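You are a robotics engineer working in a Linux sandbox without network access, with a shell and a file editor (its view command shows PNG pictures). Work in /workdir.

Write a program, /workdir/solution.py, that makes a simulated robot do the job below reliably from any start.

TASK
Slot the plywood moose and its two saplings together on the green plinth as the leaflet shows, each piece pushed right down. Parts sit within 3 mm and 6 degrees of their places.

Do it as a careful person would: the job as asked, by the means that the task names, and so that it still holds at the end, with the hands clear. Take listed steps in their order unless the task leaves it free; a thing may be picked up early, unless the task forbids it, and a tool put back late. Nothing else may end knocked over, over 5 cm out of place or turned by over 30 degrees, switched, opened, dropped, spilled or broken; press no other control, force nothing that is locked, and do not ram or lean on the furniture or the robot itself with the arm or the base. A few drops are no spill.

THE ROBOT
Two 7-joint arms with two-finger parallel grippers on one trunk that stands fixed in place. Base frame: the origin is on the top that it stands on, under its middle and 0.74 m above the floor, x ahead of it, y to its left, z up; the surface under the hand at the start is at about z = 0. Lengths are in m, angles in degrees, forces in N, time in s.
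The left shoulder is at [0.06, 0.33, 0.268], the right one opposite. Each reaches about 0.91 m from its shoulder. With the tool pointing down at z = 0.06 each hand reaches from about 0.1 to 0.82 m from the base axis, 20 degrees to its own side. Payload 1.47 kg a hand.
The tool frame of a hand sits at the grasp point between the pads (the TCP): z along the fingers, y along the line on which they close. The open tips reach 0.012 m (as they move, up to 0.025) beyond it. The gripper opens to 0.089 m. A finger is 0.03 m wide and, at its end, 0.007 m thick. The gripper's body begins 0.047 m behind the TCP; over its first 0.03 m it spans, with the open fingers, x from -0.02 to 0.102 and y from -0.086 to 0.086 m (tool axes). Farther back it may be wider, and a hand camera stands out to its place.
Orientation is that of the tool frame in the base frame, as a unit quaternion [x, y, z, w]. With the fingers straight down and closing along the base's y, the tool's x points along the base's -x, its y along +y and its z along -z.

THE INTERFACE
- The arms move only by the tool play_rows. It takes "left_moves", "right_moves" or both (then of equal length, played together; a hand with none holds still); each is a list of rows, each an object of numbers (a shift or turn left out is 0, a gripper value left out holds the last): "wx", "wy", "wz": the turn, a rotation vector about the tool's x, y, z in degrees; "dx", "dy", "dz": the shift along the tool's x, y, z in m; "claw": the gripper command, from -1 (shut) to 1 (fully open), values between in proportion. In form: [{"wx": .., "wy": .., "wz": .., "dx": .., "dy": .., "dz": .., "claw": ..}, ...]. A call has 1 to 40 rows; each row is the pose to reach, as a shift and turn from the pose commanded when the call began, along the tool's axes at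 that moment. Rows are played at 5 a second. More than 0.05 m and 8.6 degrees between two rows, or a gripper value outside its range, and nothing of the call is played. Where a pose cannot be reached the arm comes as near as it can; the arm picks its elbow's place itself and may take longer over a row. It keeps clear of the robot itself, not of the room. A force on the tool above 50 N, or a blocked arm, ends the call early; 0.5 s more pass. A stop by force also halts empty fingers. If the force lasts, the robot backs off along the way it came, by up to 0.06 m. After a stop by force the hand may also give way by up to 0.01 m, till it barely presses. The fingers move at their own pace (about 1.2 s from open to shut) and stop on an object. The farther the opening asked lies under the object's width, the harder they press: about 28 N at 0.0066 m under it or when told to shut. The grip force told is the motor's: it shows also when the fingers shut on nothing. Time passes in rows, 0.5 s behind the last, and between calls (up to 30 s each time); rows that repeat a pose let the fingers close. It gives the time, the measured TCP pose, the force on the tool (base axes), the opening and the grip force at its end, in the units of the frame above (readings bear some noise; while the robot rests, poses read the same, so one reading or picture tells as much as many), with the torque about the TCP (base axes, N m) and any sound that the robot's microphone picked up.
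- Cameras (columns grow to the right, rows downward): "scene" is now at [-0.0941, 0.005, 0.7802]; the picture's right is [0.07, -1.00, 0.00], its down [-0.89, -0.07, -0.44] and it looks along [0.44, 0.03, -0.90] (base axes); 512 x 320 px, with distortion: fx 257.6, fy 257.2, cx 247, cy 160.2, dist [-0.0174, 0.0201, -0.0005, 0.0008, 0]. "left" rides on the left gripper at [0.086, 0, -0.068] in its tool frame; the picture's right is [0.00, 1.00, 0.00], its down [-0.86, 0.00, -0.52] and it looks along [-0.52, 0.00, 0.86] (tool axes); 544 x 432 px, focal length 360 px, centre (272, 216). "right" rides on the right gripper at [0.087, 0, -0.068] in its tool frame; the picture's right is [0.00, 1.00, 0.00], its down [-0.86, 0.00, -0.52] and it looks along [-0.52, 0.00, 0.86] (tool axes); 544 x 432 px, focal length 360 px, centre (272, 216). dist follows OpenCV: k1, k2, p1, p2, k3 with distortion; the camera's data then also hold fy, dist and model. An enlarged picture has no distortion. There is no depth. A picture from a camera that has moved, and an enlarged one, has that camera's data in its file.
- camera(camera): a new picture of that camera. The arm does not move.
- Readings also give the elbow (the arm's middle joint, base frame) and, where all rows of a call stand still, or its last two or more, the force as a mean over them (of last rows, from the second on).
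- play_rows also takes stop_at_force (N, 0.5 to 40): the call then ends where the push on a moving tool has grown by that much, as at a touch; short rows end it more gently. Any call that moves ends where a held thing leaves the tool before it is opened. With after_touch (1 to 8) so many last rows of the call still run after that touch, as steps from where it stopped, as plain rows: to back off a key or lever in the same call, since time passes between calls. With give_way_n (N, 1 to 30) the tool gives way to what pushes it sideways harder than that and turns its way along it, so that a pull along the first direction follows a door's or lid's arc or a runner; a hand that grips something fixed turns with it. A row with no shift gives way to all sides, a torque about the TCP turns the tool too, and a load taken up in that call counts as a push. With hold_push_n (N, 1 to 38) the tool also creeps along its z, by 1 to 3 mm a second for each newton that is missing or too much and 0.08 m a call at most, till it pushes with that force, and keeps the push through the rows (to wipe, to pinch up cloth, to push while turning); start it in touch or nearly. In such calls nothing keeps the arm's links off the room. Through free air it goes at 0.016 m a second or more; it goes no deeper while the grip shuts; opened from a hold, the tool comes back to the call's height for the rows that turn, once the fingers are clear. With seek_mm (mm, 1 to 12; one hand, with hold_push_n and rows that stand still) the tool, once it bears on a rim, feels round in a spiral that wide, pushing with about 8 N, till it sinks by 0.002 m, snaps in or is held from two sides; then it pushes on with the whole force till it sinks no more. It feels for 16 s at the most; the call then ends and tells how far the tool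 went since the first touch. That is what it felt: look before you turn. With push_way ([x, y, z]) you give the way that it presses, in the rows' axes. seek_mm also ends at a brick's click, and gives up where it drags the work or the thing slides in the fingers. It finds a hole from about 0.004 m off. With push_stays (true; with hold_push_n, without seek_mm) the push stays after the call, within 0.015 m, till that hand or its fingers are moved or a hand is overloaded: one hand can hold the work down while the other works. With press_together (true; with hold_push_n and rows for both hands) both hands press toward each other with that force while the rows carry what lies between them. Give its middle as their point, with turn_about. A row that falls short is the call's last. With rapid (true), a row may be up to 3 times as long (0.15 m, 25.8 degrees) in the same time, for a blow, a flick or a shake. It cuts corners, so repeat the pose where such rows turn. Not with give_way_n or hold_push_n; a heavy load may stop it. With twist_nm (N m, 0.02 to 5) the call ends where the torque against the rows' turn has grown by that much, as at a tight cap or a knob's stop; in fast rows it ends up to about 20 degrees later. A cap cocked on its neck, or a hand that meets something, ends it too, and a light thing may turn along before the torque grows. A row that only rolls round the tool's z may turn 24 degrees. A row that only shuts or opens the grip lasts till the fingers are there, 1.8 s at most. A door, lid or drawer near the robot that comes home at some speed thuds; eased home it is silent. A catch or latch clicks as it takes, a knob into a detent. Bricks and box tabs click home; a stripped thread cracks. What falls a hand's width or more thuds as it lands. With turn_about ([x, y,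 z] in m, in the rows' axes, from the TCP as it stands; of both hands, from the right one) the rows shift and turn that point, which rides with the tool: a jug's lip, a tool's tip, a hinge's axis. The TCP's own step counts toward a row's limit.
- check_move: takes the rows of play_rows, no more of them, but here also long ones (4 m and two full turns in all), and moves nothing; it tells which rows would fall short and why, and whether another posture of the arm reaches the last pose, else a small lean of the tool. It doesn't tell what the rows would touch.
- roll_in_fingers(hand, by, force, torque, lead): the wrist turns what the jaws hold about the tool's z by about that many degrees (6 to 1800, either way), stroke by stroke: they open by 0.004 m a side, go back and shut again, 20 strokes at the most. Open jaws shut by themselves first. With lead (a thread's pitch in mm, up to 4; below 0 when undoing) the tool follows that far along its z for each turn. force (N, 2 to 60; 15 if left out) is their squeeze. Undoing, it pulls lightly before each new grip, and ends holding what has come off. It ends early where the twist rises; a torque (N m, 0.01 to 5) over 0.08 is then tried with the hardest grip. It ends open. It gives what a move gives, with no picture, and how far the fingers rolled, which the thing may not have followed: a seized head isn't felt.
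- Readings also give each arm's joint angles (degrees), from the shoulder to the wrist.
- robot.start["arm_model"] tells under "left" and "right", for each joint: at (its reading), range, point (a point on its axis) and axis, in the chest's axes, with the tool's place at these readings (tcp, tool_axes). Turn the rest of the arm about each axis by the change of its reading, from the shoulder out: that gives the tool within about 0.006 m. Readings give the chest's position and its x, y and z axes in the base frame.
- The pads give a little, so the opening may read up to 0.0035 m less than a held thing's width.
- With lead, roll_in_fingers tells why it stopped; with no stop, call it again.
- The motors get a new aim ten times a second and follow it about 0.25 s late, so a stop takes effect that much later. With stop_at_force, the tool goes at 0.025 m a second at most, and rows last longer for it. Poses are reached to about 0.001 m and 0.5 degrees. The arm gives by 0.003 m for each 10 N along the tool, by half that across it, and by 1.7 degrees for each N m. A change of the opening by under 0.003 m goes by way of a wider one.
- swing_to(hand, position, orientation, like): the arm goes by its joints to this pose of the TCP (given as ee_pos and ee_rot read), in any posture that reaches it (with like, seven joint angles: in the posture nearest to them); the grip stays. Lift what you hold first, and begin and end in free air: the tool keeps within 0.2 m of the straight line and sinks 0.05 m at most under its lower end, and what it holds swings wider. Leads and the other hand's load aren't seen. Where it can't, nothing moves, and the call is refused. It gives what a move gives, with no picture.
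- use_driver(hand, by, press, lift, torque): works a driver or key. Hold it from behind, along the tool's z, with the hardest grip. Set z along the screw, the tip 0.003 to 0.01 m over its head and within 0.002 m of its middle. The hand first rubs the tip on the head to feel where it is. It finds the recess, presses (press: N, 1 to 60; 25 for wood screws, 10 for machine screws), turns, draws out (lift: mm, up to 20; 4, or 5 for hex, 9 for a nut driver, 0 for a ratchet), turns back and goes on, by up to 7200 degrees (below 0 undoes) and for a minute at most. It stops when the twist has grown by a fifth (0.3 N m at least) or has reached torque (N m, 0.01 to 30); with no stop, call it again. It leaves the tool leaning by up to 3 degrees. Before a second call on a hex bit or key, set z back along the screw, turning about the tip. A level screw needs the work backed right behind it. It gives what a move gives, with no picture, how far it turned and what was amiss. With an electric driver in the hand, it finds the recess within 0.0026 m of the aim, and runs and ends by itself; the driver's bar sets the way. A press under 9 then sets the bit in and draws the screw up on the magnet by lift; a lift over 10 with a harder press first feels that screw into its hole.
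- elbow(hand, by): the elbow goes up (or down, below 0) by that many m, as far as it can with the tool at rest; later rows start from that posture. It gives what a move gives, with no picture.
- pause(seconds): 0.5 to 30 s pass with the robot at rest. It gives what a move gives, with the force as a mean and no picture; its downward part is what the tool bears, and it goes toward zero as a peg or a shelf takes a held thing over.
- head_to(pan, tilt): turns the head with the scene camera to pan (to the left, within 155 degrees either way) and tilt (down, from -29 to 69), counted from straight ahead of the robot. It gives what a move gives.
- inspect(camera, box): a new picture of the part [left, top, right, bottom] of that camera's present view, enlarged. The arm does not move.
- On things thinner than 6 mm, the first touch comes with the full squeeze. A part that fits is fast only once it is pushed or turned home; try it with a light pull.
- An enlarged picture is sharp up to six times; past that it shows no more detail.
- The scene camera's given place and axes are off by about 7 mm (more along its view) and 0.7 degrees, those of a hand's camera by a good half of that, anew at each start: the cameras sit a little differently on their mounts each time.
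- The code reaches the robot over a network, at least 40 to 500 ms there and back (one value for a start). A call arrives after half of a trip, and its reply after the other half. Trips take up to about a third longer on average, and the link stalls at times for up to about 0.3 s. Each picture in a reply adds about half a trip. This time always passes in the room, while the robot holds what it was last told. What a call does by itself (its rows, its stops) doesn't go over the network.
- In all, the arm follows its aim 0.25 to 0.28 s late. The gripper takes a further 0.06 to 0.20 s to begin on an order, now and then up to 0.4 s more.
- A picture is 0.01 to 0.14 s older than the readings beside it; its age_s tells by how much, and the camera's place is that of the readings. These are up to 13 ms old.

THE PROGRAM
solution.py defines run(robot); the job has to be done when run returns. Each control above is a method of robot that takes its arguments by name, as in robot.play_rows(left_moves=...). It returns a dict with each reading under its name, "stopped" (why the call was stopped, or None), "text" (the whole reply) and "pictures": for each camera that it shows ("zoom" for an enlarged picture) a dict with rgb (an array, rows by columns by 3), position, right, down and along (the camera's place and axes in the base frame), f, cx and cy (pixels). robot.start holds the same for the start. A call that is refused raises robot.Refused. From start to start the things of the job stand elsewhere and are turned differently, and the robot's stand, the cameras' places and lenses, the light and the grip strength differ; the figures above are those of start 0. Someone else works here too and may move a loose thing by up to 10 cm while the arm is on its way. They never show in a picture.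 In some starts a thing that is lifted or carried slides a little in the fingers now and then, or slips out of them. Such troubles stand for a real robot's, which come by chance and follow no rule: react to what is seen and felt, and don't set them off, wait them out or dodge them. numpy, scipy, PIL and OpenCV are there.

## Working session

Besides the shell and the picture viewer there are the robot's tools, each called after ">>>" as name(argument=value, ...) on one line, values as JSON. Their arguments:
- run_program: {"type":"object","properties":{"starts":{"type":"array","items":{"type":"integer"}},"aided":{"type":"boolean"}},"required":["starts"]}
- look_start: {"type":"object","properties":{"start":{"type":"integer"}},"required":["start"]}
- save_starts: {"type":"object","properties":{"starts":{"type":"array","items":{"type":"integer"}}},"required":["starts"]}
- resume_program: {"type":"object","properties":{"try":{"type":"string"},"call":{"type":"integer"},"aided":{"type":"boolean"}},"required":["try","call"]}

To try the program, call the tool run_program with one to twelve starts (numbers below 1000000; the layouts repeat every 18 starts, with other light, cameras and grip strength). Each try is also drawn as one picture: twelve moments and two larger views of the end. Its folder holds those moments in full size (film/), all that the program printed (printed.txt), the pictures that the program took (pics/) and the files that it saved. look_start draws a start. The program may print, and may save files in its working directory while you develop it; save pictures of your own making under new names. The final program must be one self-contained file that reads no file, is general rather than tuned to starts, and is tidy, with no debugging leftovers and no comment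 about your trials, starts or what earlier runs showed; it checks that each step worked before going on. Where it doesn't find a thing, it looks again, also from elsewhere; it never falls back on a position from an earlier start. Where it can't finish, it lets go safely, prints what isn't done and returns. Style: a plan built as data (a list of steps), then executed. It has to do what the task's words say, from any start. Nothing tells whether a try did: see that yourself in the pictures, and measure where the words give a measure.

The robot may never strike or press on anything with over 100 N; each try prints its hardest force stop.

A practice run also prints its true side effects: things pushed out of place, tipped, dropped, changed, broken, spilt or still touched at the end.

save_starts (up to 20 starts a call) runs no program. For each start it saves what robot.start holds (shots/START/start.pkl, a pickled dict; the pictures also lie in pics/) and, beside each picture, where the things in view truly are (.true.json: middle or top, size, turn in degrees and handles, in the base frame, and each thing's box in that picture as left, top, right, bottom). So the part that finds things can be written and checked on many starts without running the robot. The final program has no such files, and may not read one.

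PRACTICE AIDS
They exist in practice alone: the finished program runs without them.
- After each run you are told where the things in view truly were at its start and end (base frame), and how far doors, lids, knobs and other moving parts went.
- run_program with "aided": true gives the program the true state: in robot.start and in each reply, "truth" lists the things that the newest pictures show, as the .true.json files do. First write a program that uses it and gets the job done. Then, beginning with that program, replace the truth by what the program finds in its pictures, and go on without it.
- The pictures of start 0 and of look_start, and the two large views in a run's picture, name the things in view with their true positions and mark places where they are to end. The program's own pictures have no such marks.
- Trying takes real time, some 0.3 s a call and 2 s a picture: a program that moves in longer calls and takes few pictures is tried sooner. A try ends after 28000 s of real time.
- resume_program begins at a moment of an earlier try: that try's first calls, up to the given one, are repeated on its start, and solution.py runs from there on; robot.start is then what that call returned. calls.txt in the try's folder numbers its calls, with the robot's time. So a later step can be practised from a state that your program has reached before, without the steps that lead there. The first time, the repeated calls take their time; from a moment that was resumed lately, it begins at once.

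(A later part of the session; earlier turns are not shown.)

```bash
cd /workdir; cat src/75_grips.py; sed -n 1,260p src/80_build.py
```

```text
# ---------------------------------------------------------------- grips

# pose: of the piece in the tool's axes; width: of the piece between the pads; cost: how poor a hold it is;
# on_top: whether the piece can be slotted in with it.
Grip = namedtuple("Grip", "pose width cost on_top")
PAD_HALF = 15 * MM


def grips_at(tips, width, cost, on_top=False):
    """The grip whose finger tips have a given pose on the piece, with the hand either way round."""
    return [Grip(inv(tips @ way @ pose((0, 0, -tip_reach(width)))), width, cost, on_top) for way in (np.eye(4), HALF_TURN)]


def top_grips(hold):
    """Grips on the faces from above, with the finger tips at a point of the outline's plane."""
    return [grip for tilt in (0, 12, -12, 24, -24)
            for grip in grips_at(pose((hold[0] * MM, 0, hold[1] * MM), turn("y", tilt) @ TOOL_DOWN), PLY * MM, abs(tilt) / 10, True)]


def face_grips(shape):
    """Grips on the faces from any side."""
    for angle, offset, depth in product(range(0, 360, 20), (0, 12, -12, 30, -30, 60, -60), (14, 9)):
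        frame = pose(shape.middle, turn("y", angle) @ TOOL_DOWN) @ pose((offset * MM, 0, 0))
        x, _, z = moved(inv(frame), shape.inner).T
        z = z[np.abs(x) < PAD_HALF - 2 * MM]
        if len(z) and np.sum(z < z.min() + depth * MM) >= 12:
            tips = frame @ pose((0, 0, z.min() + (depth - 2) * MM))
            yield from grips_at(tips, PLY * MM, 1 + (14 - depth) / 4 + 20 * norm(tips[:3, 3] - shape.middle))


def pinch(points):
    """What two pads meet of points given in their tips' axes: the middle, the width and how skew the contacts lie."""
    x, y, z = points[(np.abs(points[:, 0]) < PAD_HALF) & (points[:, 2] < 0)].T
    if len(y) < 4:
        return 0.0, 0.0, np.inf
    first, second = x[y < y.min() + 0.6 * MM], x[y > y.max() - 0.6 * MM]
    return (y.max() + y.min()) / 2, np.ptp(y), max(0, first.min() - second.max(), second.min() - first.max())


def is_pinched(shape, place, gap):
    """Whether a piece at a pose in the tool's axes lies between pads with this opening."""
    middle, width, _ = pinch(moved(place, shape.cloud) - tip_reach(gap) * UP)
    return abs(middle) < 4 * MM and abs(width - gap) < 6 * MM


def edge_grips(shape):
    """Grips across the edges that come at either face, straight or aslant; the shallow ones suit a piece on the table."""
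    for angle, face, (tilt, depth), offset in product(
            range(0, 180, 10), (90, -90), product((0, 20, -20, 40, -40), (1.8, 12)), range(-36, 37, 6)):
        frame = pose(shape.middle, turn("y", angle) @ turn("x", face) @ turn("z", 90))
        lead = pose((offset * MM, 0, depth * MM), turn("y", tilt)) @ pose((np.sign(tilt) * PAD_HALF, 0, 0))
        middle, width, skew = pinch(moved(inv(frame @ lead), shape.walls))
        if not 0.018 < width < WIDEST - 9 * MM or skew > 0.1 * width:
            continue
        nearby = [pinch(moved(inv(frame @ pose((error * MM, 0, 0)) @ lead), shape.walls)) for error in (3, -3)]
        if all(abs(other - width) < 0.3 * MM for _, other, _ in nearby):
            tips = frame @ lead @ pose((0, middle, 0))
            poorness = abs(tilt) / (12 if depth < PLY else 30) + (depth < PLY) + 20 * skew / width
            yield from grips_at(tips, width, 1 + poorness + 30 * norm(tips[:3, 3] - shape.middle))


@cache
def rim_grips(shape):
    return sorted(chain(face_grips(shape), edge_grips(shape)), key=lambda grip: grip.cost)


def presses(shape, place):
    """Ways of setting the shut fingers on the upper face of a lying piece, as grips without width."""
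    normal = place[:3, 1] * np.sign(place[2, 1])
    wanted = np.vstack([shape.middle, (shape.middle + shape.spaced(4)) / 2])
    spots = moved(place, shape.inner[cKDTree(shape.inner).query(wanted)[1]])
    leans = [(0, 0)] + list(product((25, 45, 60), (0, 180, 90, -90)))
    for spot, heading, (tilt, roll) in product(spots, range(0, 360, 30), leans):
        axes = turn("z", heading) @ turn("y", tilt) @ TOOL_DOWN @ turn("z", roll)
        lead = tip_reach(0) * UP - np.tanh(10 * normal @ axes) * (PAD_HALF, 7 * MM, 0)
        tool = pose(spot + (shape.half + 2.5 * MM) * normal - axes @ lead, axes)
        yield Grip(inv(tool) @ place, 0.0, tilt / 30 + 100 * norm(spot - spots[0]), False)


@cache
def hand_points(gap):
    """Points on the surface of a hand with this opening (mm), in its tool's axes."""
    return np.vstack([moved(place, shape.cloud) for shape, place in hand_blocks(gap * MM)])


def can_share(shape, giver, taker, margin=2 * MM):
    """Whether a hand can come to a piece with one grip while the other hand has it in another, and that one then leave."""
    for moving, staying, slacks in ((taker, giver, (14, 0)), (giver, taker, (10, 0))):
        points = moved(inv(staying.pose), hand_points(round(staying.width / MM)))
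        points = points[norm(points - shape.middle, axis=1) < 0.2]
        for back, slack in [(0, slacks[1])] + [(back, slacks[0]) for back in (0, 0.02, 0.05)]:
            tool, gap = inv(moving.pose) @ pose((0, 0, -back)), min(moving.width + slack * MM, WIDEST)
            if hand_clearance(tool, gap, points, [shape.cloud] * (slack > 0)) < margin:
                return False
    return True


def meeting_poses(giver, taker, side):
    """Poses of a piece in mid-air at which the giver comes from its side and the taker from the other, both from above."""
    first, second = giver.pose[2, :3], taker.pose[2, :3]
    across = unit(side * (second - first))
    up = -(first + second) - 0.05 * giver.pose[0, :3]
    up = unit(up - across * (up @ across))
    squared = pose(turn=np.array([np.cross(across, up), across, up])) @ pose(-inv(giver.pose)[:3, 3])
    return [pose((x, 0, z), turn("z", yaw) @ turn("y", lean) @ turn("x", tip)) @ squared
            for (x, z), yaw, lean, tip in product(((0.3, 0.32), (0.24, 0.27)), (0, 30, -30), (0, -30, 30), (0, 25, -25))]
# ---------------------------------------------------------------- the job

# seat: x, y, z of the piece's foot on the plinth (mm) and its turn; depth: how far it slides into its slot;
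# hold: where on the piece the finger tips go (x, z); push: the force that takes it right down (none on the
# neck and head, which overhang the legs).
Step = namedtuple("Step", "piece seat depth hold push")
PLAN = [
    Step("sapling", (16, 43, 10, 0), 12, (0, 39), 5),
    Step("sapling", (-16, -43, 10, 0), 12, (0, 39), 5),
    Step("leg", (64, 0, 10, 90), 12, (0, 78), 5),
    Step("leg", (-64, 0, 10, 90), 12, (0, 78), 5),
    Step("body", (0, 0, 80, 0), 34, (32, 40), 5),
    Step("belly rib", (-32, 0, 84, 90), 50, (0, 57), 5),
    Step("belly rib", (0, 0, 84, 90), 51, (0, 57), 5),
    Step("shoulder rib", (32, 0, 78, 90), 68, (0, 72), 5),
    Step("scarf", (92, 0, 110, 90), 44, (0, 51), 0),
    Step("muzzle", (158, 0, 118, 90), 37, (0, 42), 0),
    Step("antlers", (124, 0, 132, 90), 34, (0, 38), 0),
]
ATTEMPTS, MOST_MOVES = 10, 40
IN_FINGERS = spread((5, 0.3, 5), (0.2, 8, 0.2))
SLIDING = np.array([1, 0, 1, 0, 1, 0])
RELEASE_SLACK = 8 * MM
Option = namedtuple("Option", "cost arm grip way gap")


def resting_pose(piece):
    """The pose in which the fingers get a piece: they set it upright if it leans in a stand."""
    return upright(*piece.pose[:3, 3], yaw_of(piece.pose)) if piece.support else piece.pose


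def least_costs(postures, count):
    """For each of so many routes, the cost of its best posture."""
    costs = np.full(count, np.inf)
    np.minimum.at(costs, [each.route for each in postures], [each.cost for each in postures])
    return costs


class Planner:
    """Works out how a piece is best taken, passed from hand to hand and brought to its seat."""

    def __init__(self, rig, plinth, step, piece):
        self.rig, self.plinth, self.step, self.piece = rig, plinth, step, piece
        self.tops, self.missed = top_grips(step.hold), []

    @property
    def others(self):
        return [part for part in self.rig.scene if part is not self.piece]

    @property
    def seats(self):
        """The poses in which the piece is in its place; all but the body fit either way round."""
        seat = self.plinth.pose @ upright(*np.array(self.step.seat[:3]) * MM, self.step.seat[3])
        return [seat] if self.step.piece == "body" else [seat, seat @ HALF_TURN]

    @property
    def nearest_seat(self):
        return min(self.seats, key=lambda seat: gap_between(seat, self.piece.pose)[1])

    @property
    def is_seated(self):
        distance, degrees = gap_between(self.nearest_seat, self.piece.pose)
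        return distance < 2.2 * MM and degrees < 5

    def route(self, place, grip, way=UP):
        """Tool poses from above everything near a place down to the piece in it, the last stretch against the way out."""
        close = shifted(place, 0.05 * way)
        tops = [part.corners[:, 2].max() for part in self.others
                if norm(part.corners[:, :2] - close[:2, 3], axis=1).min() < 0.15]
        rise = max(tops + [0.1]) + 0.03 - moved(close, self.piece.shape.corners)[:, 2].min()
        return [each @ inv(grip.pose) for each in (shifted(close, max(rise, 0) * UP), close, place)]

    def surroundings(self, place):
        """Points on the other things within a hand's reach of a place, and on the piece in it."""
        points = np.vstack([part.cloud for part in self.others])
        return points[norm(points[:, :2] - place[:2, 3], axis=1) < 0.24], [moved(place, self.piece.shape.cloud)]

    @staticmethod
    def has_room(route, grip, gap, surroundings):
        """Whether a hand with this opening can follow a route and then shut."""
        high, close, at = route
        tools = [at + share * (close - at) for share in (0, 0.3, 0.7)] + [close + share * (high - close) for share in (0, 0.4)]
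        return (hand_floor(at, grip.width) > 0.5 * MM
                and all(min(hand_clearance(tool, gap, *surroundings), hand_floor(tool, gap)) > 0.5 * MM for tool in tools))

    def ways_in(self, grips):
        """The routes to the seats with each grip, and their costs: endless where the hand has no room."""
        routes, costs, around = [], [], self.surroundings(self.seats[0])
        for grip, seat in product(grips, self.seats):
            routes.append(self.route(seat, grip))
            costs.append(0 if self.has_room(routes[-1], grip, grip.width + RELEASE_SLACK, around) else np.inf)
        return routes, costs

    def reach_cost(self, arm, place):
        return 6 * max(0, 0.05 - arm.side * place[1, 3])

    def placing_costs(self, grips):
        """For each arm, what it costs to seat the piece with each of the grips."""
        routes, costs = self.ways_in(grips)
        return {arm: least_costs(Room(self.rig, arm).postures(routes, costs), len(routes)).reshape(len(grips), -1).min(axis=1)
                + self.reach_cost(arm, self.seats[0]) for arm in self.rig.arms.values()}

    def outlook(self, placing, arm, grip):
        """What it costs to get from a grip to the seat: at once, by one hand-over, or by more."""
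        at_once = [cost for top, cost in zip(self.tops, placing[arm]) if top is grip and cost < np.inf]
        takers = sorted(zip(placing[self.rig.other(arm)] + [top.cost for top in self.tops], self.tops), key=lambda pair: pair[0])
        shared = (10 + cost for cost, top in takers if cost < np.inf and can_share(self.piece.shape, grip, top))
        return next(chain(at_once, shared), 25)

    def snagging(self, place, way):
        """The share of the piece that other things would hold back if it were drawn out of a place along a way."""
        points = moved(place, self.piece.shape.inner[::2]) + 2 * MM * way
        return hidden_share(points[0] + 100 * way, points, self.others)

    def openings(self, place, grips):
        """The grips for which a hand has room at a place: each with its way out, its opening and its cost."""
        around, piece = self.surroundings(place), self.piece
        lean = 2 * piece.shape.high[1] * abs(piece.pose[2, 1]) if piece.support else 0
        for grip in grips:
            tool = place @ inv(grip.pose)
            if tool[2, 2] > -0.25 or hand_floor(tool, grip.width) < 0.5 * MM:
                continue
            ways = [UP] if piece.support or tool[2, 2] < -0.99 else [UP, -tool[:3, 2]]
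            for slack, way in product((14, 7), ways):
                gap = min(grip.width + slack * MM + lean, WIDEST)
                if self.has_room(self.route(place, grip, way), grip, gap, around):
                    snagging = 0 if piece.support else self.snagging(place, way)
                    misses = sum(np.all(np.array(gap_between(tool, missed)) < (0.012, 25)) for missed in self.missed)
                    if snagging < 0.25:
                        yield Option(grip.cost + (14 - slack) / 3 + 30 * snagging + 3 * misses, None, grip, way, gap)
                        break

    def takings(self):
        """The ways of taking the piece from where it is, the best first."""
        place, placing, options = resting_pose(self.piece), self.placing_costs(self.tops), []
        untried = self.openings(place, self.tops + (rim_grips(self.piece.shape) if self.piece.is_loose else []))
        while not options and (openings := list(islice(untried, 120))):
            routes = [self.route(place, each.grip, each.way) for each in openings]
            for arm in self.rig.arms.values():
                costs = least_costs(Room(self.rig, arm).postures(routes, [each.cost for each in openings]), len(routes))
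                options += [openings[k]._replace(arm=arm, cost=costs[k] + self.reach_cost(arm, place)
                                                 + self.outlook(placing, arm, openings[k].grip))
                            for k in np.argsort(costs)[:40] if costs[k] < np.inf]
        return sorted(options, key=lambda option: option.cost)

    def free_table(self, spots):
        """How much free table within easy reach there is around each spot."""
        things = cKDTree(np.vstack([part.cloud[::9, :2] for part in self.others]))
        posts = cKDTree([CAMERA_POST[0, :2]] + [arm.pivots[0, :2] for arm in self.rig.arms.values()])
        x, y = spots.T
        return np.minimum.reduce([things.query(spots)[0], posts.query(spots)[0] - 0.12, self.rig.front - x, x - 0.05,
                                  self.rig.width["left"] - 0.1 - y, self.rig.width["right"] - 0.1 + y])

    def slides(self):
        """The level shifts that bring the lying piece to more room unhindered, each with its cost, the best first."""
        piece, things = self.piece, cKDTree(self.surroundings(self.piece.pose)[0])
        shifts = [turn("z", heading)[:, 0] * length for heading in range(0, 360, 20) for length in (0.04, 0.07, 0.11)]
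        costs = 100 * (0.08 - np.minimum(self.free_table((piece.middle + shifts)[:, :2]), 0.08)) + 15 * norm(shifts, axis=1)
        for k in np.argsort(costs):
            swept = piece.cloud + 4 * MM * UP + np.linspace(5 * MM * unit(shifts[k]), shifts[k], 12)[:, None]
            if things.query(swept, distance_upper_bound=2 * MM)[0].min() == np.inf:
                yield shifts[k], costs[k]

    def drags(self):
        """Routes on which shut fingers bear on the piece, draw it aside and leave, and their costs."""
        place, routes, costs = self.piece.pose, [], []
        around, grips = self.surroundings(place), []
        for grip in sorted(presses(self.piece.shape, place), key=lambda grip: grip.cost):
            way = -(place @ inv(grip.pose))[:3, 2]
            if self.has_room(self.route(place, grip, way), grip, 0, around):
                grips.append((grip, way))
        for shift, cost in islice(self.slides(), 12):
            beyond = self.surroundings(shifted(place, shift))[0], []
            for grip, way in grips[::1 + len(grips) // 80]:
                leaving = self.route(shifted(place, shift), grip, way)
                passing = [shifted(leaving[2], -share * shift) for share in (0.25, 0.5, 0.75)]
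                if self.has_room(leaving, grip, 0, beyond) and all(hand_clearance(tool, 0, beyond[0]) > MM for tool in passing):
                    routes.append(self.route(place, grip, way) + leaving[::-1])
                    costs.append(cost + grip.cost)
        return routes, costs

    def passings(self, giver):
        """The grips with which the other hand can take the piece over, the best first."""
        taker, shape, placing = self.rig.other(giver), self.piece.shape, self.placing_costs(self.tops)
        shared = (grip for grip in self.tops + rim_grips(shape) if can_share(shape, giver.grip, grip))
        costs = [(grip.cost + self.outlook(placing, taker, grip), grip) for grip in islice(shared, 24)]
        return [grip for _, grip in sorted(costs, key=lambda pair: pair[0])]


class Builder:
    """Carries out the steps of the plan."""

    def __init__(self, robot):
        self.rig = Rig(robot)
        self.scout = Scout(self.rig, [Part(step.piece, PIECES[step.piece]) for step in PLAN])
        self.plinth, self.scene = self.scout.plinth, self.rig.scene
        self.jobs = [Planner(self.rig, self.plinth, step, piece) for step, piece in zip(PLAN, self.scout.pieces)]

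    def choose_heading(self):
        """The plinth is the same either way round; the head goes where it has more room."""
        def awkwardness(place):
            self.plinth.pose = place
            waiting = [job for job in self.jobs if job.piece.support]
            moose = np.vstack([moved(job.seats[0], job.piece.shape.corners) for job in self.jobs])
            around = np.vstack([CAMERA_POST] + [job.piece.corners for job in waiting if job.step.piece != "body"])
            crowding = 100 * max(0, 0.08 - cKDTree(around).query(moose)[0].min())
            return crowding + sum(min([50] + [each.cost for each in job.takings()]) for job in waiting[-3:])

        self.plinth.pose = min((self.plinth.pose, self.plinth.pose @ HALF_TURN), key=awkwardness)

    def sight(self, arm, piece):
        """Looks from the hand that comes for a piece at whether it is still there, and brings its pose up to date."""
        stand = piece.support
        views = [self.rig.picture(arm, self.scout.extent(stand or piece))]
        if stand and not self.scout.confirm(stand, views):
            raise Moved(stand)
        doubt = IN_SLOT if stand else LYING_FLAT if settle(piece) else spread(1, 1)
        if not track([piece], piece.pose, views, self.scene, doubt):
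            self.scout.lose(piece)
            raise Trouble(f"the {piece.name} is not where it was")

    def grasp(self, arm, piece, grip, tool, gap):
        """Feels the way in to a piece and shuts the fingers on it."""
        if arm.glide(tool, pace=0.004, rest=2, stop_at_force=5):
            raise Trouble(f"the fingers met something on their way to the {piece.name}")
        arm.set_gap(max(0, grip.width - SQUEEZE))
        if arm.is_empty or abs(arm.gap + 1.5 * MM - grip.width) > 3 * MM + 0.06 * grip.width:
            arm.set_gap(gap)
            raise Trouble(f"the fingers missed the {piece.name}")

    def fetch(self, job):
        """Lifts a piece from where it is; tells whether any hand could."""
        piece = job.piece
        for _, arm, grip, way, gap in job.takings()[:8]:
            with suppress(NoWay):
                arm.set_gap(gap)
                self.rig.travel(arm, [job.route(resting_pose(piece), grip, way)])
                break
        else:
            return False
        self.sight(arm, piece)
        high, close, _ = job.route(resting_pose(piece), grip, way)
        arm.exit = [high[:3, 3] - close[:3, 3]]
        if arm.glide(close, pace=0.015, rest=2):
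            raise Trouble(f"the hand met something above the {piece.name}")
        self.sight(arm, piece)
        tool = resting_pose(piece) @ inv(grip.pose)
        arm.exit.insert(0, 0.05 * way)
        job.missed.append(tool)
        self.grasp(arm, piece, grip, tool, gap)
        arm.held, arm.grip, piece.support = piece, grip, None
        if arm.glide(shifted(arm.aim, arm.exit[0]), pace=0.005, rest=0, stop_at_force=6):
            arm.glide(tool, pace=0.005, stop_at_force=6)
            arm.let_go(gap)
            self.scout.lose(piece)
            raise Trouble(f"the {piece.name} is caught")
        arm.exit.pop(0)
        arm.back_out()
        job.missed.pop()
        return True
```

```bash
cd /workdir; sed -n 261,700p src/80_build.py
```

```text
    def drag(self, job):
        """Draws a lying piece to a freer part of the table with the shut fingers."""
        piece = job.piece
        routes, costs = job.drags() if abs(piece.pose[2, 1]) > 0.4 else ([], [])
        for arm in self.rig.nearest_first(piece.middle) if routes else []:
            with suppress(NoWay):
                arm.set_gap(0)
                high, close, at, end, off, clear = routes[self.rig.travel(arm, routes, costs).route]
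                break
        else:
            if piece.is_loose:
                self.scout.lose(piece)
            raise OutOfReach(f"no hand can take the {piece.name}")
        shift, arm.exit = end[:3, 3] - at[:3, 3], [close[:3, 3] - at[:3, 3], high[:3, 3] - close[:3, 3]]
        self.scout.lose(piece)
        if arm.glide(close, pace=0.015) or arm.glide(at, pace=0.004, stop_at_force=4):
            raise Trouble(f"the fingers met something on their way to the {piece.name}")
        arm.bear_down(arm.aim, 4, rest=6)
        arm.bear_down(shifted(arm.aim, shift), 4, rest=2)
        piece.pose, arm.exit = shifted(piece.pose, shift), [off[:3, 3] - arm.aim[:3, 3], clear[:3, 3] - off[:3, 3]]
        arm.back_out()

    def regard(self, arm, views, doubt, start):
        """Finds from views how a hand holds its piece."""
        def is_held(place):
            return is_pinched(piece.shape, inv(arm.tool) @ place, arm.gap)

        piece, box = arm.held, arm.tool[:3, 3] + np.array([[-0.1], [0.1]])
        score = track([piece], start, views, self.scene, doubt)
        if score < 0.35 and not (self.scout.spot_piece(piece, views, box, max(score, 0.22) + 0.1, is_held) or score):
            raise Trouble(f"the {piece.name} is not seen in the fingers")
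        arm.grip = arm.grip._replace(pose=inv(arm.tool) @ piece.pose)

    def meet(self, giver, grip):
        """Brings a held piece to where the other hand can take it with a grip, and that hand up before it."""
        rig, taker = self.rig, self.rig.other(giver)
        places = meeting_poses(giver.grip, grip, giver.side)
        giving = [[place @ inv(giver.grip.pose) @ pose((0, 0, -back)) for back in (0, 0.08)] for place in places]
        taking = [[place @ inv(grip.pose) @ pose((0, 0, -back)) for back in (0.1, 0)] for place in places]
        postures = Room(rig, taker).postures(taking)
        chosen = rig.travel(giver, giving, least_costs(postures, len(places))).route
        taker.set_gap(min(grip.width + 14 * MM, WIDEST))
        rig.travel(taker, [taking[chosen]], may_clear=False, meeting=True)

    def hand_over(self, job, giver):
        """Passes a piece to the other hand in mid-air; tells whether that could be done."""
        rig, piece, taker = self.rig, job.piece, self.rig.other(giver)
        for grip in job.passings(giver)[:8]:
            with suppress(NoWay):
                self.meet(giver, grip)
                break
        else:
            return False
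        planned = piece.pose @ inv(grip.pose)
        for back, doubt in ((0.05, spread(4, 6)), (0, spread(2.5, 3))):
            self.regard(giver, [rig.picture(arm, piece.corners) for arm in (giver, taker)], doubt, piece.pose)
            tool = piece.pose @ inv(grip.pose)
            if np.any(np.array(gap_between(planned, tool)) > (0.02, 20)) or not can_share(piece.shape, giver.grip, grip, 0.3 * MM):
                raise Trouble(f"the {piece.name} sits otherwise in the fingers than planned")
            if back:
                taker.glide(tool @ pose((0, 0, -back)), pace=0.015, rest=2)
                taker.exit = [-0.1 * tool[:3, 2]]
        self.grasp(taker, piece, grip, tool, taker.gap)
        taker.held, taker.grip, taker.exit, giver.exit = piece, grip, [], [-0.08 * giver.aim[:3, 2]]
        giver.let_go(min(giver.grip.width + 10 * MM, WIDEST))
        giver.back_out()
        return True

    def watch(self, job, arm, seat, planned):
        """Takes the free hand to where it sees the held piece's face go into its slot; gives the hands that look on."""
        shape, hovering = job.piece.shape, shifted(seat, (job.step.depth + 4) * MM * UP)
        points = moved(hovering, shape.spaced(60) * (1, 0, 1))
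        blockers = self.scout.group(self.plinth) + arm.solids(hovering @ inv(arm.grip.pose))
        headings = yaw_of(seat) + np.array([side + aside for aside in (20, -20, 0, 40, -40, 55, -55) for side in (90, -90)])
        distance = 0.2 + (shape.high[0] - shape.low[0]) / 3
        try:
            self.rig.aim_camera(self.rig.other(arm), hovering[:3, 3] + 0.006 * UP, distance + np.array([0, 0.08, 0.18]), headings,
                                (35, 22, 50), lambda eye: 6 * hidden_share(eye, points, blockers), planned=planned, may_clear=False)
        except NoWay:
            return [arm]
        return [arm, self.rig.other(arm)]

    def measure(self, job, arm, grip, eyes):
        """Looks at the held piece and at the plinth, and brings both up to date."""
        piece = job.piece
        around = np.vstack([piece.corners, moved(job.seats[0], piece.shape.corners * (1.3, 8, 1))])
        views = [self.rig.picture(each, around) for each in eyes]
        if not self.scout.confirm(self.plinth, views):
            raise Moved(self.plinth)
        self.regard(arm, views, IN_FINGERS, arm.tool @ grip.pose @ nudge(step_between(grip.pose, arm.grip.pose) * SLIDING))

    def place(self, job, arm):
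        """Takes the held piece over its slot, lowers it in, pushes it right down and lets go."""
        step, piece, grip = job.step, job.piece, arm.grip
        routes, costs = job.ways_in([grip])
        posture = self.rig.travel(arm, routes, costs)
        eyes = self.watch(job, arm, job.seats[posture.route], [posture.angles])

        def raised(millimetres):
            return shifted(job.seats[posture.route], millimetres * MM * UP) @ inv(arm.grip.pose)

        def height():
            return (piece.pose[2, 3] - job.seats[0][2, 3]) / MM

        self.measure(job, arm, grip, eyes)
        top = routes[posture.route][0][2, 3]
        arm.exit = [(top - raised(step.depth)[2, 3]) * UP]
        arm.glide(raised(step.depth + 12), rest=0)
        arm.glide(raised(step.depth + 4), pace=0.002, rest=3)
        self.measure(job, arm, grip, eyes)
        arm.exit.insert(0, step.depth * MM * UP)
        arm.play([raised(step.depth + 3 - k) for k in range(10)] + [raised(step.depth - 6)], stop_at_force=4)
        if height() > step.depth - 3:
            arm.feel_across(job.seats[0][:3, 1])
        if height() > step.depth - 3:
            arm.bear_down(arm.aim, 10, rest=4, seek_mm=3)
        if height() > step.depth - 1.5:
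            raise Trouble(f"the {piece.name} did not go into its slot")
        goal = shifted(arm.aim, -(height() + 0.7) * MM * UP)
        for _ in range(3):
            arm.glide(goal, pace=0.002, rest=3, stop_at_force=max(4, step.push + 2))
            if step.push:
                arm.bear_down(arm.aim, step.push, rest=5)
            self.measure(job, arm, grip, eyes)
            if height() < 0.8 and gap_between(job.nearest_seat, piece.pose)[1] < 3:
                break
            goal = raised(-0.7)
        else:
            raise Trouble(f"the {piece.name} did not go right down")
        arm.exit = [0.03 * UP, max(0, top - arm.aim[2, 3] - 0.03) * UP]
        arm.let_go(grip.width + RELEASE_SLACK)
        piece.support = self.plinth
        arm.back_out()
        views = [self.rig.picture(each, self.scout.extent(self.plinth)) for each in eyes]
        self.scout.confirm(self.plinth, views)
        self.check(job, views)

    def check(self, job, views):
        """Makes sure from views that a piece sits in its seat."""
        piece = job.piece
        if not best_fit([piece], [piece.pose, job.nearest_seat], views, self.scene, spread(1.5, 1.5)) or not job.is_seated:
            self.scout.lose(piece)
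            raise Trouble(f"the {piece.name} is not seen in its seat")
        piece.pose = job.nearest_seat

    def set_down(self, job, arm):
        """Lowers the held piece onto a free part of the table and lets go."""
        piece, places = job.piece, []
        for x, y, yaw in product((0.2, 0.28, 0.36), np.arange(-0.36, 0.37, 0.06), range(0, 360, 90)):
            place = upright(x, y, 0, yaw) @ pose(turn=TOOL_DOWN) @ arm.grip.pose
            places.append(shifted(place, -min(moved(place, piece.shape.corners)[:, 2].min(), -tip_reach(arm.gap) - MM) * UP))
        spots = np.array([moved(place, piece.shape.corners)[:, :2] for place in places])
        costs = 5 * tightness(job.free_table(spots.reshape(-1, 2)).reshape(len(places), -1).min(axis=1) / 3 - 0.008)
        routes = [job.route(place, arm.grip) for place in places]
        high, close, at = routes[self.rig.travel(arm, routes, costs).route]
        arm.exit = [0.05 * UP, high[:3, 3] - close[:3, 3]]
        arm.glide(close, rest=0)
        arm.glide(at, pace=0.004, stop_at_force=4)
        arm.let_go(min(arm.grip.width + 14 * MM, WIDEST))
        self.scout.lose(piece)
        arm.back_out()

    def advance(self, job):
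        """Does the next thing that brings a piece nearer to its seat."""
        piece, arm = job.piece, self.rig.holder()
        if self.scout.strayed:
            self.scout.relocate()
        elif piece not in self.scene:
            self.scout.find_loose(piece)
            piece.support = self.plinth if job.is_seated else None
        elif arm is None:
            if not self.fetch(job):
                self.drag(job)
        elif arm.grip.on_top and job.placing_costs([arm.grip])[arm][0] < np.inf:
            self.place(job, arm)
        elif not self.hand_over(job, arm):
            self.set_down(job, arm)

    def carry_out(self, job):
        """Gets a piece into its seat, whatever goes wrong on the way."""
        used = 0
        for _ in range(MOST_MOVES):
            self.rig.whim = used / 3
            try:
                self.rig.back_off()
                if job.piece.support is self.plinth:
                    return
                self.advance(job)
            except Trouble as trouble:
                used += trouble.weight
                print(f"{job.step.piece}: {trouble}")
                if isinstance(trouble, Moved):
                    self.scout.strayed = trouble.base
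                if used >= ATTEMPTS:
                    break
        raise Trouble(f"the {job.step.piece} could not be put in its place")

    def prepare(self):
        """Finds the kit and settles which way the moose will face."""
        for _ in range(3):
            try:
                self.rig.back_off()
                self.scout.find_kit()
                return self.choose_heading()
            except Trouble as trouble:
                print(trouble)
        raise Trouble("the kit was not found")

    def review(self):
        """Looks at the finished moose from all round, and sees to any piece that has left its seat."""
        around = self.scout.extent(self.plinth)
        views = self.scout.look_round(around.mean(axis=0), (0.34, 0.42), (30, 45, 60), around, yaw_of(self.plinth.pose) + 45)
        if not self.scout.confirm(self.plinth, views):
            return
        for job in self.jobs:
            with suppress(Trouble):
                self.check(job, views)
        for job in self.jobs:
            self.carry_out(job)

    def withdraw(self):
        """Puts down whatever is still held and takes both hands away."""
        for job in self.jobs:
            with suppress(Trouble):
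                self.rig.back_off()
                if self.rig.holder() and self.rig.holder().held is job.piece:
                    self.set_down(job, self.rig.holder())
        parked = set()
        for arm in list(self.rig.arms.values()) * 2:
            with suppress(Trouble):
                if arm not in parked and self.rig.park(arm):
                    parked.add(arm)


def run(robot):
    builder = Builder(robot)
    try:
        builder.prepare()
        for job in builder.jobs:
            builder.carry_out(job)
        builder.review()
    except Trouble as trouble:
        print(f"Stopped: {trouble}.")
    builder.withdraw()
    undone = [job.step.piece for job in builder.jobs if job.piece.support is not builder.plinth]
    print(f"Not in place: {', '.join(undone)}." if undone else "All pieces are in place.")
```

```bash
cd /workdir; cat dev/dbg.py dev/setup.py dev/devlib.py dev/lg.sh dev/mk.sh; cat tmp/t6.py; ls runs | tail -30
```

```text
# ---- dev helpers
import pickle, time, os
np.set_printoptions(precision=3, suppress=True, linewidth=200)
_LOG=open('log.txt','w',buffering=1); _n=[0,0]; _T0=time.time(); _RIG=[None]
_print=print
def note(*a): _print(*a,file=_LOG)
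def mmdeg(s): return np.r_[s[:3]*1000,np.degrees(s[3:])].round(1)
_call=Rig.call
def _logged_call(self,control,**k):
    _RIG[0]=self; _n[1]+=1; was={n:a.angles for n,a in self.arms.items()}
    try: r=_call(self,control,**k)
    except Trouble as e: note(f'  [{_n[1]}] RAISED',control,e); raise
    if control=='swing_to':
        a=self.arms[k['hand']]; note(f"  [{_n[1]}] t={r['t']:.0f}/{time.time()-_T0:.0f} swing {k['hand']}",np.array(k['position']),a.angles.round(),'off',np.abs(a.angles-k['like']).max().round(),r['stopped'] or '')
    elif r.get('stopped') and 'as much as was asked' not in r['stopped'] and 'it sank' not in r['stopped']: note(f'  [{_n[1]}] stopped',control,r['stopped'])
    if control=='play_rows':
        for a in self.arms.values():
            if abs(a.angles[2]-was[a.name][2])>8: note(f'  [{_n[1]}] ELBOW',a.name,was[a.name].round(),a.angles.round())
    import re
    m=re.search(r'[^\n]*(sound|thud|click)[^\n]*',r['text'])
    if m: note(f'  [{_n[1]}] SOUND',m.group(0)[:200])
    return r
Rig.call=_logged_call
_picture=Rig.picture
def _kept(self,arm,around=None):
    v=_picture(self,arm,around); _n[0]+=1; v.n=_n[0]
    pic=dict(position=v.stated[:3,3],right=v.stated[:3,0],down=v.stated[:3,1],along=v.stated[:3,2],f=v.focal,cx=v.centre[0]+.5,cy=v.centre[1]+.5,rgb=v.rgb.astype(np.uint8))
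    pickle.dump(dict(pic=pic,corr=v.lens.correction,cast=v.lens.cast,arm=arm.name,call=_n[1],tool=arm.tool,blockers=[b.pose for b in v.blockers[-10:]],links=[b.pose for b in v.blockers[:-10]],scene=[(p.name,p.pose) for p in self.scene]),open(f'v{_n[0]:03d}.pkl','wb'))
    return v
Rig.picture=_kept
_best_fit=best_fit
def best_fit(parts,starts,views,scene,doubt,reaches=FINE,floor=0.25):
    o=parts[0].pose; r=_best_fit(parts,starts,views,scene,doubt,reaches,floor)
    if parts[0].name!='trial' and (r or floor<=0.3 and len(starts)>0): note(f'  [{_n[1]}] fit',parts[0].name,len(parts),'v',[v.n for v in views],f'{r:.2f}',mmdeg(step_between(o,parts[0].pose)) if r else f'({likeness(parts,views,scene):.2f})')
    return r
_ident=Scout.identify
def _identify(self,stand,missing,views):
    r=_ident(self,stand,missing,views); note('  identify',[(p.name,round(float(s),2)) for s,p,_ in r]); return r
Scout.identify=_identify
_cal=Scout.calibrate
def _calibrate(self):
    r=_cal(self); note('  calibrate',r,[(mmdeg(step_between(np.eye(4),a.lens.correction)),a.lens.cast) for a in self.rig.arms.values()],self.plinth.pose[:3,3],yaw_of(self.plinth.pose)); return r
Scout.calibrate=_calibrate


_B=[None]
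def keep(b):
    parts=[b.plinth]+b.scout.stands+b.scout.pieces
    d=dict(call=_n[1],parts=[(p.name,p.pose,parts.index(p.support) if p.support else None,p in b.scene) for p in parts],width=b.rig.width,front=b.rig.front,
      arms={n:(a.lens.correction,a.lens.cast,a.aim,parts.index(a.held) if a.held else None,tuple(a.grip) if a.grip else None) for n,a in b.rig.arms.items()},
      reply={k:v for k,v in b.rig.reply.items() if k not in('pictures','truth')},
      start={k:v for k,v in b.rig.robot.start.items() if k in('arm_model','chest position')})
    pickle.dump(d,open(f'state{_n[1]:03d}.pkl','wb'))
def _wrap(cls,name,before=None,after=None):
    f=getattr(cls,name)
    def g(self,*a,**k):
        if before: before(self,*a,**k)
        r=f(self,*a,**k)
        if after: after(self,r,*a,**k)
        return r
    setattr(cls,name,g)
def _off(job): return mmdeg(step_between(job.nearest_seat,job.piece.pose))
def _gdesc(g): return f'w{g.width*1000:.0f} c{g.cost:.1f} top={g.on_top} tips={(inv(g.pose)@pose((0,0,tip_reach(g.width))))[:3,3]*1000} z={g.pose[2,:3].round(2)}'
def _stage(n): return lambda b,job,*a,**k:(note(f'{n} {job.step.piece} [{_n[1]}] t={b.rig.reply["t"]:.0f}'),keep(b))
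for _m in ('fetch','place','hand_over','set_down','drag'): _wrap(Builder,_m,_stage(_m.upper()))
_wrap(Builder,'review',lambda b:(note('REVIEW'),keep(b)))
_wrap(Scout,'find_loose',lambda s,p:(note('FIND',p.name,_n[1]),keep(_B[0])),lambda s,r,p:note('  found',moved(p.pose,(p.shape.low+p.shape.high)[[0,0,1]]*(0.5,0,0.5)),'normal',p.pose[:3,1],[np.round(t.get('centre'),3).tolist() for t in _TR[0] if p.name[:3] in str(t.get('name'))]))
_wrap(Scout,'relocate',lambda s:note('RELOCATE',s.strayed.name))
_wrap(Builder,'__init__',None,lambda b,r,*a:_B.__setitem__(0,b))
_wrap(Builder,'measure',None,lambda b,r,job,arm,grip,eyes:note('  measured',len(eyes),'slide',mmdeg(step_between(grip.pose,arm.grip.pose)),'seat',_off(job),'F',arm.reading('contact_force')))
_wrap(Builder,'grasp',lambda b,arm,p,g,tool,gap:note('  grasp',arm.name,_gdesc(g),'toolz',tool[:3,2].round(2),'open',round(gap*1000)),lambda b,r,arm,p,g,tool,gap:note('  gap',arm.gap*1000,mmdeg(step_between(tool,arm.tool)),arm.reading('contact_force')))
_sg=Arm.set_gap
def _set_gap(self,gap):
    _sg(self,gap)
    if gap==0: note('    shut to',round(self.gap*1000,1),self.reading('contact_force'))
Arm.set_gap=_set_gap
_wrap(Arm,'bear_down',None,lambda a,r,goal,*x,**k:a.held or note('    bore down',a.name,a.tool[:3,3],'toolz',a.tool[:3,2].round(2),'off',(a.tool[:3,3]-goal[:3,3])*1000,a.reading('contact_force'),r))
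_chk=Builder.check
def _check(self,job,views):
    p=job.piece; o=p.pose; _best_fit([p],[p.pose,job.nearest_seat],views,self.scene,spread(1.5,1.5)); note('  CHECK',job.step.piece,_off(job)); p.pose=o
    _chk(self,job,views)
Builder.check=_check
_pl=Arm.play
def _play(self,goals,gap=None,**o):
    r=_pl(self,goals,gap,**o)
    if o and self.held and _B[0]:
        job=next(j for j in _B[0].jobs if j.piece is self.held)
        if gap_between(job.nearest_seat,job.piece.pose)[0]<0.08: note('    ',list(o)[:2],(r or '')[:25],_off(job),self.reading('contact_force'))
    return r
Arm.play=_play
_TR=[[]]
_wrap(Rig,'call',None,lambda s,r,*a,**k:r.get('truth') and _TR.__setitem__(0,r['truth']))
def print(*a): _print(*a); note('PRINT',_n[1],*a)

_run=run
def run(robot):
    try: _run(robot)
    except Exception as e:
        import traceback; note(traceback.format_exc()); _print('CRASH',repr(e))
import sys,time; sys.path.insert(0,'/workdir/dev')
from devlib import *
from mock import Mock
def setup(s,robot=None):
    b=Builder(robot or Mock(s)); G=truth_groups(s)
    b.plinth.pose=G['plinth'][0].pose; b.scene.append(b.plinth)
    for k in ('rackL','rackR','holder'):
        st=G[k][0]; b.scout.stands.append(st)
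        for q in G[k][1:]:
            p=next(p for p in b.scout.pieces if p.name==q.name and not p.support); p.pose,p.support=q.pose,st
        b.scene.extend(b.scout.group(st)); b.scout.widen_room(st)
    return b
import devlib
def blind():
    devlib.best_fit=lambda *a,**k: 0.7
    devlib.note=lambda *a: None
    devlib.keep=lambda *a: None
_setup=setup
def setup(s):
    m=Mock(s); b=_setup(s,m); m.rig=b.rig; return b
BL=[]
_w=Builder.watch
def _watch(self,job,*a):
    r=_w(self,job,*a)
    if len(r)<2: BL.append(job.step.piece)
    return r
Builder.watch=_watch
_g=Builder.grasp
def _grasp(self,arm,piece,grip,*a):
    self.rig.robot.width=grip.width; _g(self,arm,piece,grip,*a)
Builder.grasp=_grasp
def restore(run,call):
    d=pickle.load(open(f'/workdir/runs/{run}/state{call:03d}.pkl','rb')); m=Mock(0); m.start.update(d['start']); m.start.update(d['reply']); m.state=dict(m.start)
    b=Builder(m); m.rig=b.rig; ns=len(d['parts'])-12
    b.scout.stands=[Part(n,SHAPES[n],p) for n,p,_,_ in d['parts'][1:1+ns]]
    parts=[b.plinth]+b.scout.stands+b.scout.pieces
    for q,(n,p,s,i) in zip(parts,d['parts']):
        q.pose,q.support=p,None if s is None else parts[s]
        if i: b.scene.append(q)
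    b.rig.width,b.rig.front=d['width'],d['front']
    for n,(c,cast,aim,h,g) in d['arms'].items():
        a=b.rig.arms[n]; a.lens.correction,a.lens.cast,a.aim,a.held,a.grip=c,cast,aim,None if h is None else parts[h],Grip(*g) if g else None
    return b
import glob,sys,pickle,os
from PIL import Image
for f in sorted(glob.glob('/workdir/src/*.py')): exec(compile(open(f).read(),f,'exec'))
np.set_printoptions(precision=3,suppress=True,linewidth=160)
def draw(view,parts,scene,scale=1,gain=1.3,reach=0.5e-3):
    im=np.clip(255*(view.rgb/255)**(1/gain),0,255).astype(np.uint8)
    im=cv2.resize(im,None,fx=scale,fy=scale,interpolation=cv2.INTER_CUBIC)
    p,t=visible_edges(view,parts,scene)
    if len(p)>4:
        n,o,w=match_edges(view,p,t,reach); px,_=view.project(p); ppm=pixels_per_metre(view,p)
        for q,oo,ww in zip(px,o,w):
            ok=ww>0.2 and abs(oo)<max(0.8,0.3e-3*ppm)
            c=((q+0.5)*scale-0.5).round().astype(int)
            im[max(c[1],0):c[1]+1+(scale>1),max(c[0],0):c[0]+1+(scale>1)]=(0,255,255) if ok else (255,0,255)
    return im
def sheet(ims,cols,out='/workdir/tmp/a.png',rot=False):
    h=max(i.shape[0] for i in ims); w=max(i.shape[1] for i in ims)
    W=np.zeros((h*((len(ims)+cols-1)//cols),w*cols,3),np.uint8)
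    for k,i in enumerate(ims):
        if rot: i=i[::-1,::-1]
        W[(k//cols)*h:(k//cols)*h+i.shape[0],(k%cols)*w:(k%cols)*w+i.shape[1]]=i
    Image.fromarray(W).save(out)
def load(path,lens=None):
    d=pickle.load(open(path,'rb'))
    if lens is None:
        lens=Lens(); lens.correction=d.get('corr',np.eye(4))
    v=View(d['pic'],d['pic']['position'],lens); v.d=d
    shapes=[PAD,PAD,FINGER_BACK,FINGER_BACK]+[PAD,PAD,FINGER_BACK,FINGER_BACK,GRIPPER_BODY,CAMERA_HOUSING]
    if len(d['blockers'])==10: v.blockers=[Part('hand',s,p) for s,p in zip(shapes,d['blockers'])]
    v.blockers+=[Part('arm',LINK_BLOCK,p) for p in d.get('links',[])]
    return v
def bright(v,g=1.3): return np.clip(255*(v.rgb/255)**(1/g),0,255).astype(np.uint8)
def mmdeg(s): return np.r_[s[:3]*1000,np.degrees(s[3:])].round(2)
ORDER={'rackL':['leg','belly rib','shoulder rib','leg','belly rib'],'rackR':['sapling','scarf','sapling','muzzle','antlers']}
def truth_groups(s):
    from layouts import layout
    L,th=layout(s%18); G={}
    G['plinth']=[Part('plinth',PLINTH,upright(*L['plinth'][:2],0,L['plinth'][2]))]
    for r in ORDER:
        T=upright(*L[r][:2],0,L[r][2]); G[r]=[Part('rack',RACK,T)]
        for u,n in zip(RACK_SLOTS,ORDER[r]):
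            G[r].append(Part(n,PIECES[n],T@pose((u*MM-(n=='leg')*.0005,0,.012),turn('y',5*(n=='leg'))@turn('z',90))))
    T=upright(*L['body'][:2],0,L['body'][2])
    G['holder']=[Part('holder',BODY_HOLDER,T@pose((-.0262,0,0))),Part('body',PIECES['body'],T@pose((-.0465,0,.012)))]
    return G
SHAPES=dict(PIECES,plinth=PLINTH,rack=RACK,holder=BODY_HOLDER)
def scene_of(v): return [Part(n,SHAPES[n],p) for n,p in v.d['scene']]
def views_of(run):
    vs=[load(f) for f in sorted(glob.glob(run+'/v*.pkl'))]
    for k,v in enumerate(vs): v.lens.cast=v.d['cast']; v.n=k+1
    return vs
def face_map(v,part,scale=6,margin=8,side=None):
    """the view rectified onto the part's camera-facing face, with the outline drawn"""
    sh=part.shape; lo,hi=sh.low/MM-margin,sh.high/MM+margin
    y=np.sign(moved(inv(part.pose),v.camera[:3,3])[1])*sh.half
    X,Z=np.meshgrid(np.arange(lo[0],hi[0],1/scale),np.arange(hi[1],lo[1],-1/scale))
    px,_=v.project(moved(part.pose,np.dstack([X*MM,X*0+y,Z*MM])))
    im=cv2.remap(np.clip(255*(v.rgb/255)**(1/1.6),0,255).astype(np.uint8),px.astype(np.float32),None,cv2.INTER_CUBIC)
    for x,z in sh.rim/MM: cv2.circle(im,(int(round((x-lo[0])*scale)),int(round((hi[1]-z)*scale))),1,(0,255,255),-1)
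    return im
#!/bin/bash
# lg.sh run from-pattern [lines]
grep -v ' swing ' runs/$1/log.txt | grep -v ELBOW | grep -A${3:-40} -m1 -- "$2" | cut -c1-190
#!/bin/bash
# mk.sh [extra files]: builds solution.py from src (+ extras)
cd /workdir; rm -f solution.py
for f in src/*.py "$@"; do cat $f >> solution.py; [ $f = src/00_head.py ] || printf '\n\n' >> solution.py; done
python3 - <<'P'
s=open('/workdir/solution.py').read().rstrip()+'\n'; open('/workdir/solution.py','w').write(s); compile(s,'s','exec')
P
import sys; sys.path.insert(0,'/workdir/dev')
from setup import *
import devlib
blind()
for s in range(18):
    m=Mock(s); b=Builder(m); m.rig=b.rig; G=truth_groups(s); b.plinth.pose=G['plinth'][0].pose; b.scene.append(b.plinth); out=[]
    for k in ('rackL','rackR','holder'):
        st=G[k][0]
        out.append(k+f'({st.pose[0,3]:.2f},{st.pose[1,3]:.2f}) '+''.join('x' if b.scout.look(st.pose[:3,3]+0.04*UP,(0.34,0.4),yaw_of(st.pose)+a+np.array([90,-90]),(60,75)) else '-' for a in (15,-15,35,-35,55,-55)))
    print(s,out)
016_start1
016_start2
016_start4
016_start5
017_start1
017_start2
017_start4
017_start5
018_start6
018_start7
018_start8
018_start9
019_start10
019_start15
019_start17
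019_start3
020_start1006
020_start2023
020_start3040
020_start4057
020_start5074
020_start6091
021_start5074
022_start5074
023_start7200
023_start7301
023_start7402
023_start7503
023_start7604
023_start7705
```

```bash
cd /workdir; cat dev/smoke.py dev/dry.py dev/ins.py; ls runs/023_start7301 | head -30; ls runs/023_start7301/*.pkl | wc -l; ls shots
```

```text
# runs the built solution.py on the mock, with the true layout and blind fits
import sys,os; sys.path.insert(0,'/workdir/dev')
from devlib import truth_groups
from mock import Mock
import numpy as np
os.makedirs('/workdir/tmp/smoke',exist_ok=True); os.chdir('/workdir/tmp/smoke')
G={}; exec(compile(open('/workdir/solution.py').read(),'solution.py','exec'),G)
s=int(sys.argv[1]) if sys.argv[1:] else 0; m=Mock(s)
def find_kit(sc):
    m.rig=sc.rig; T=truth_groups(s); sc.plinth.pose=T['plinth'][0].pose; sc.scene.append(sc.plinth)
    for k in ('rackL','rackR','holder'):
        st=G['Part'](T[k][0].name,G['RACK' if 'rack' in k else 'BODY_HOLDER'],T[k][0].pose); sc.stands.append(st)
        for q in T[k][1:]:
            p=next(p for p in sc.pieces if p.name==q.name and not p.support); p.pose,p.support=q.pose,st
        sc.scene.extend(sc.group(st)); sc.widen_room(st)
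G['Scout'].find_kit=find_kit; G['best_fit']=lambda *a,**k:0.7
g=G['Builder'].grasp
def grasp(self,arm,piece,grip,*a): m.width=grip.width; g(self,arm,piece,grip,*a)
G['Builder'].grasp=grasp
m.state['t']=0
G['run'](m); print(m.calls,'calls',m.log)
import sys; sys.path.insert(0,'dev')
from setup import *
blind()
for s in map(int,sys.argv[1:]) if sys.argv[1:] else range(18):
    t=time.time(); b=setup(s); b.choose_heading(); out=[]
    for job in b.jobs:
        n=b.rig.robot.swings; p=job.piece
        try:
            b.fetch(job); o=b.rig.holder().name[0]
            while p.support is not b.plinth: b.advance(job); o+='>'*(p.support is None)
            out.append(f'{o}{b.rig.robot.swings-n}')
        except Trouble as e:
            import traceback; out.append('['+','.join(f.name for f in traceback.extract_tb(e.__traceback__)[1:4])+' '+str(e)[4:9]+']')
            for a in b.rig.arms.values(): a.held=None
            b.rig.back_off()
            p.pose=job.seats[0]; p.support=b.plinth
            if p not in b.scene: b.scene.append(p)
    print(s,' '.join(out),f'{time.time()-t:.0f}s',b.rig.robot.log[:2],'blindwatch',BL,flush=True); BL.clear()
import glob,re,sys,collections
import numpy as np
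rows=[]
for f in sorted(glob.glob('/workdir/runs/01[5-9]_*/log.txt')+glob.glob('/workdir/runs/02*_*/log.txt')):
    if sys.argv[1:] and not any(a in f for a in sys.argv[1:]): continue
    txt=open(f).read()
    for m in re.finditer(r'PLACE ([a-z ]+) \[(\d+)\].*\n((?:  .*\n)*)(PRINT.*)?',txt):
        name,body=m.group(1),m.group(3)
        ms=re.findall(r'measured \d slide \[[^\]]*\] seat \[([^\]]*)\]',body)
        st=re.findall(r"     \['(stop_at_force|hold_push_n)'[^\]]*\] ([^\[]*)\[([^\]]*)\] \[([^\]]*)\]",body)
        if len(ms)<2 or not st: continue
        stopped='stopped' in st[0][1]; seek=len(st)>1 and st[1][0]=='hold_push_n'
        rows.append((f.split('/')[-2],name,stopped,seek,'did not go into' in (m.group(4) or ''),ms[1],st[0][2],st[1][2] if seek else ''))
c=collections.defaultdict(lambda:np.zeros(4,int))
for r in rows: c[r[1]]+=(1,r[2],r[3],r[4])
for k,v in c.items(): print(k,v,'(n, stopped, seek, failed)')
for r in rows:
    if r[3]: print(r[0],r[1],'FAIL' if r[4] else 'ok',' '.join(r[5].split()),'|',' '.join(r[6].split()),'|',' '.join(r[7].split()))
calls.txt
film
film.png
log.txt
pics
printed.txt
solution.py
state1029.pkl
state118.pkl
state127.pkl
state148.pkl
state157.pkl
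state178.pkl
state416.pkl
state472.pkl
state481.pkl
state495.pkl
state508.pkl
state532.pkl
state706.pkl
state955.pkl
v001.pkl
v002.pkl
v003.pkl
v004.pkl
v005.pkl
v006.pkl
v007.pkl
v008.pkl
v009.pkl
228
0
1
10
11
12
13
14
15
16
17
2
3
4
5
6
7
8
9
```

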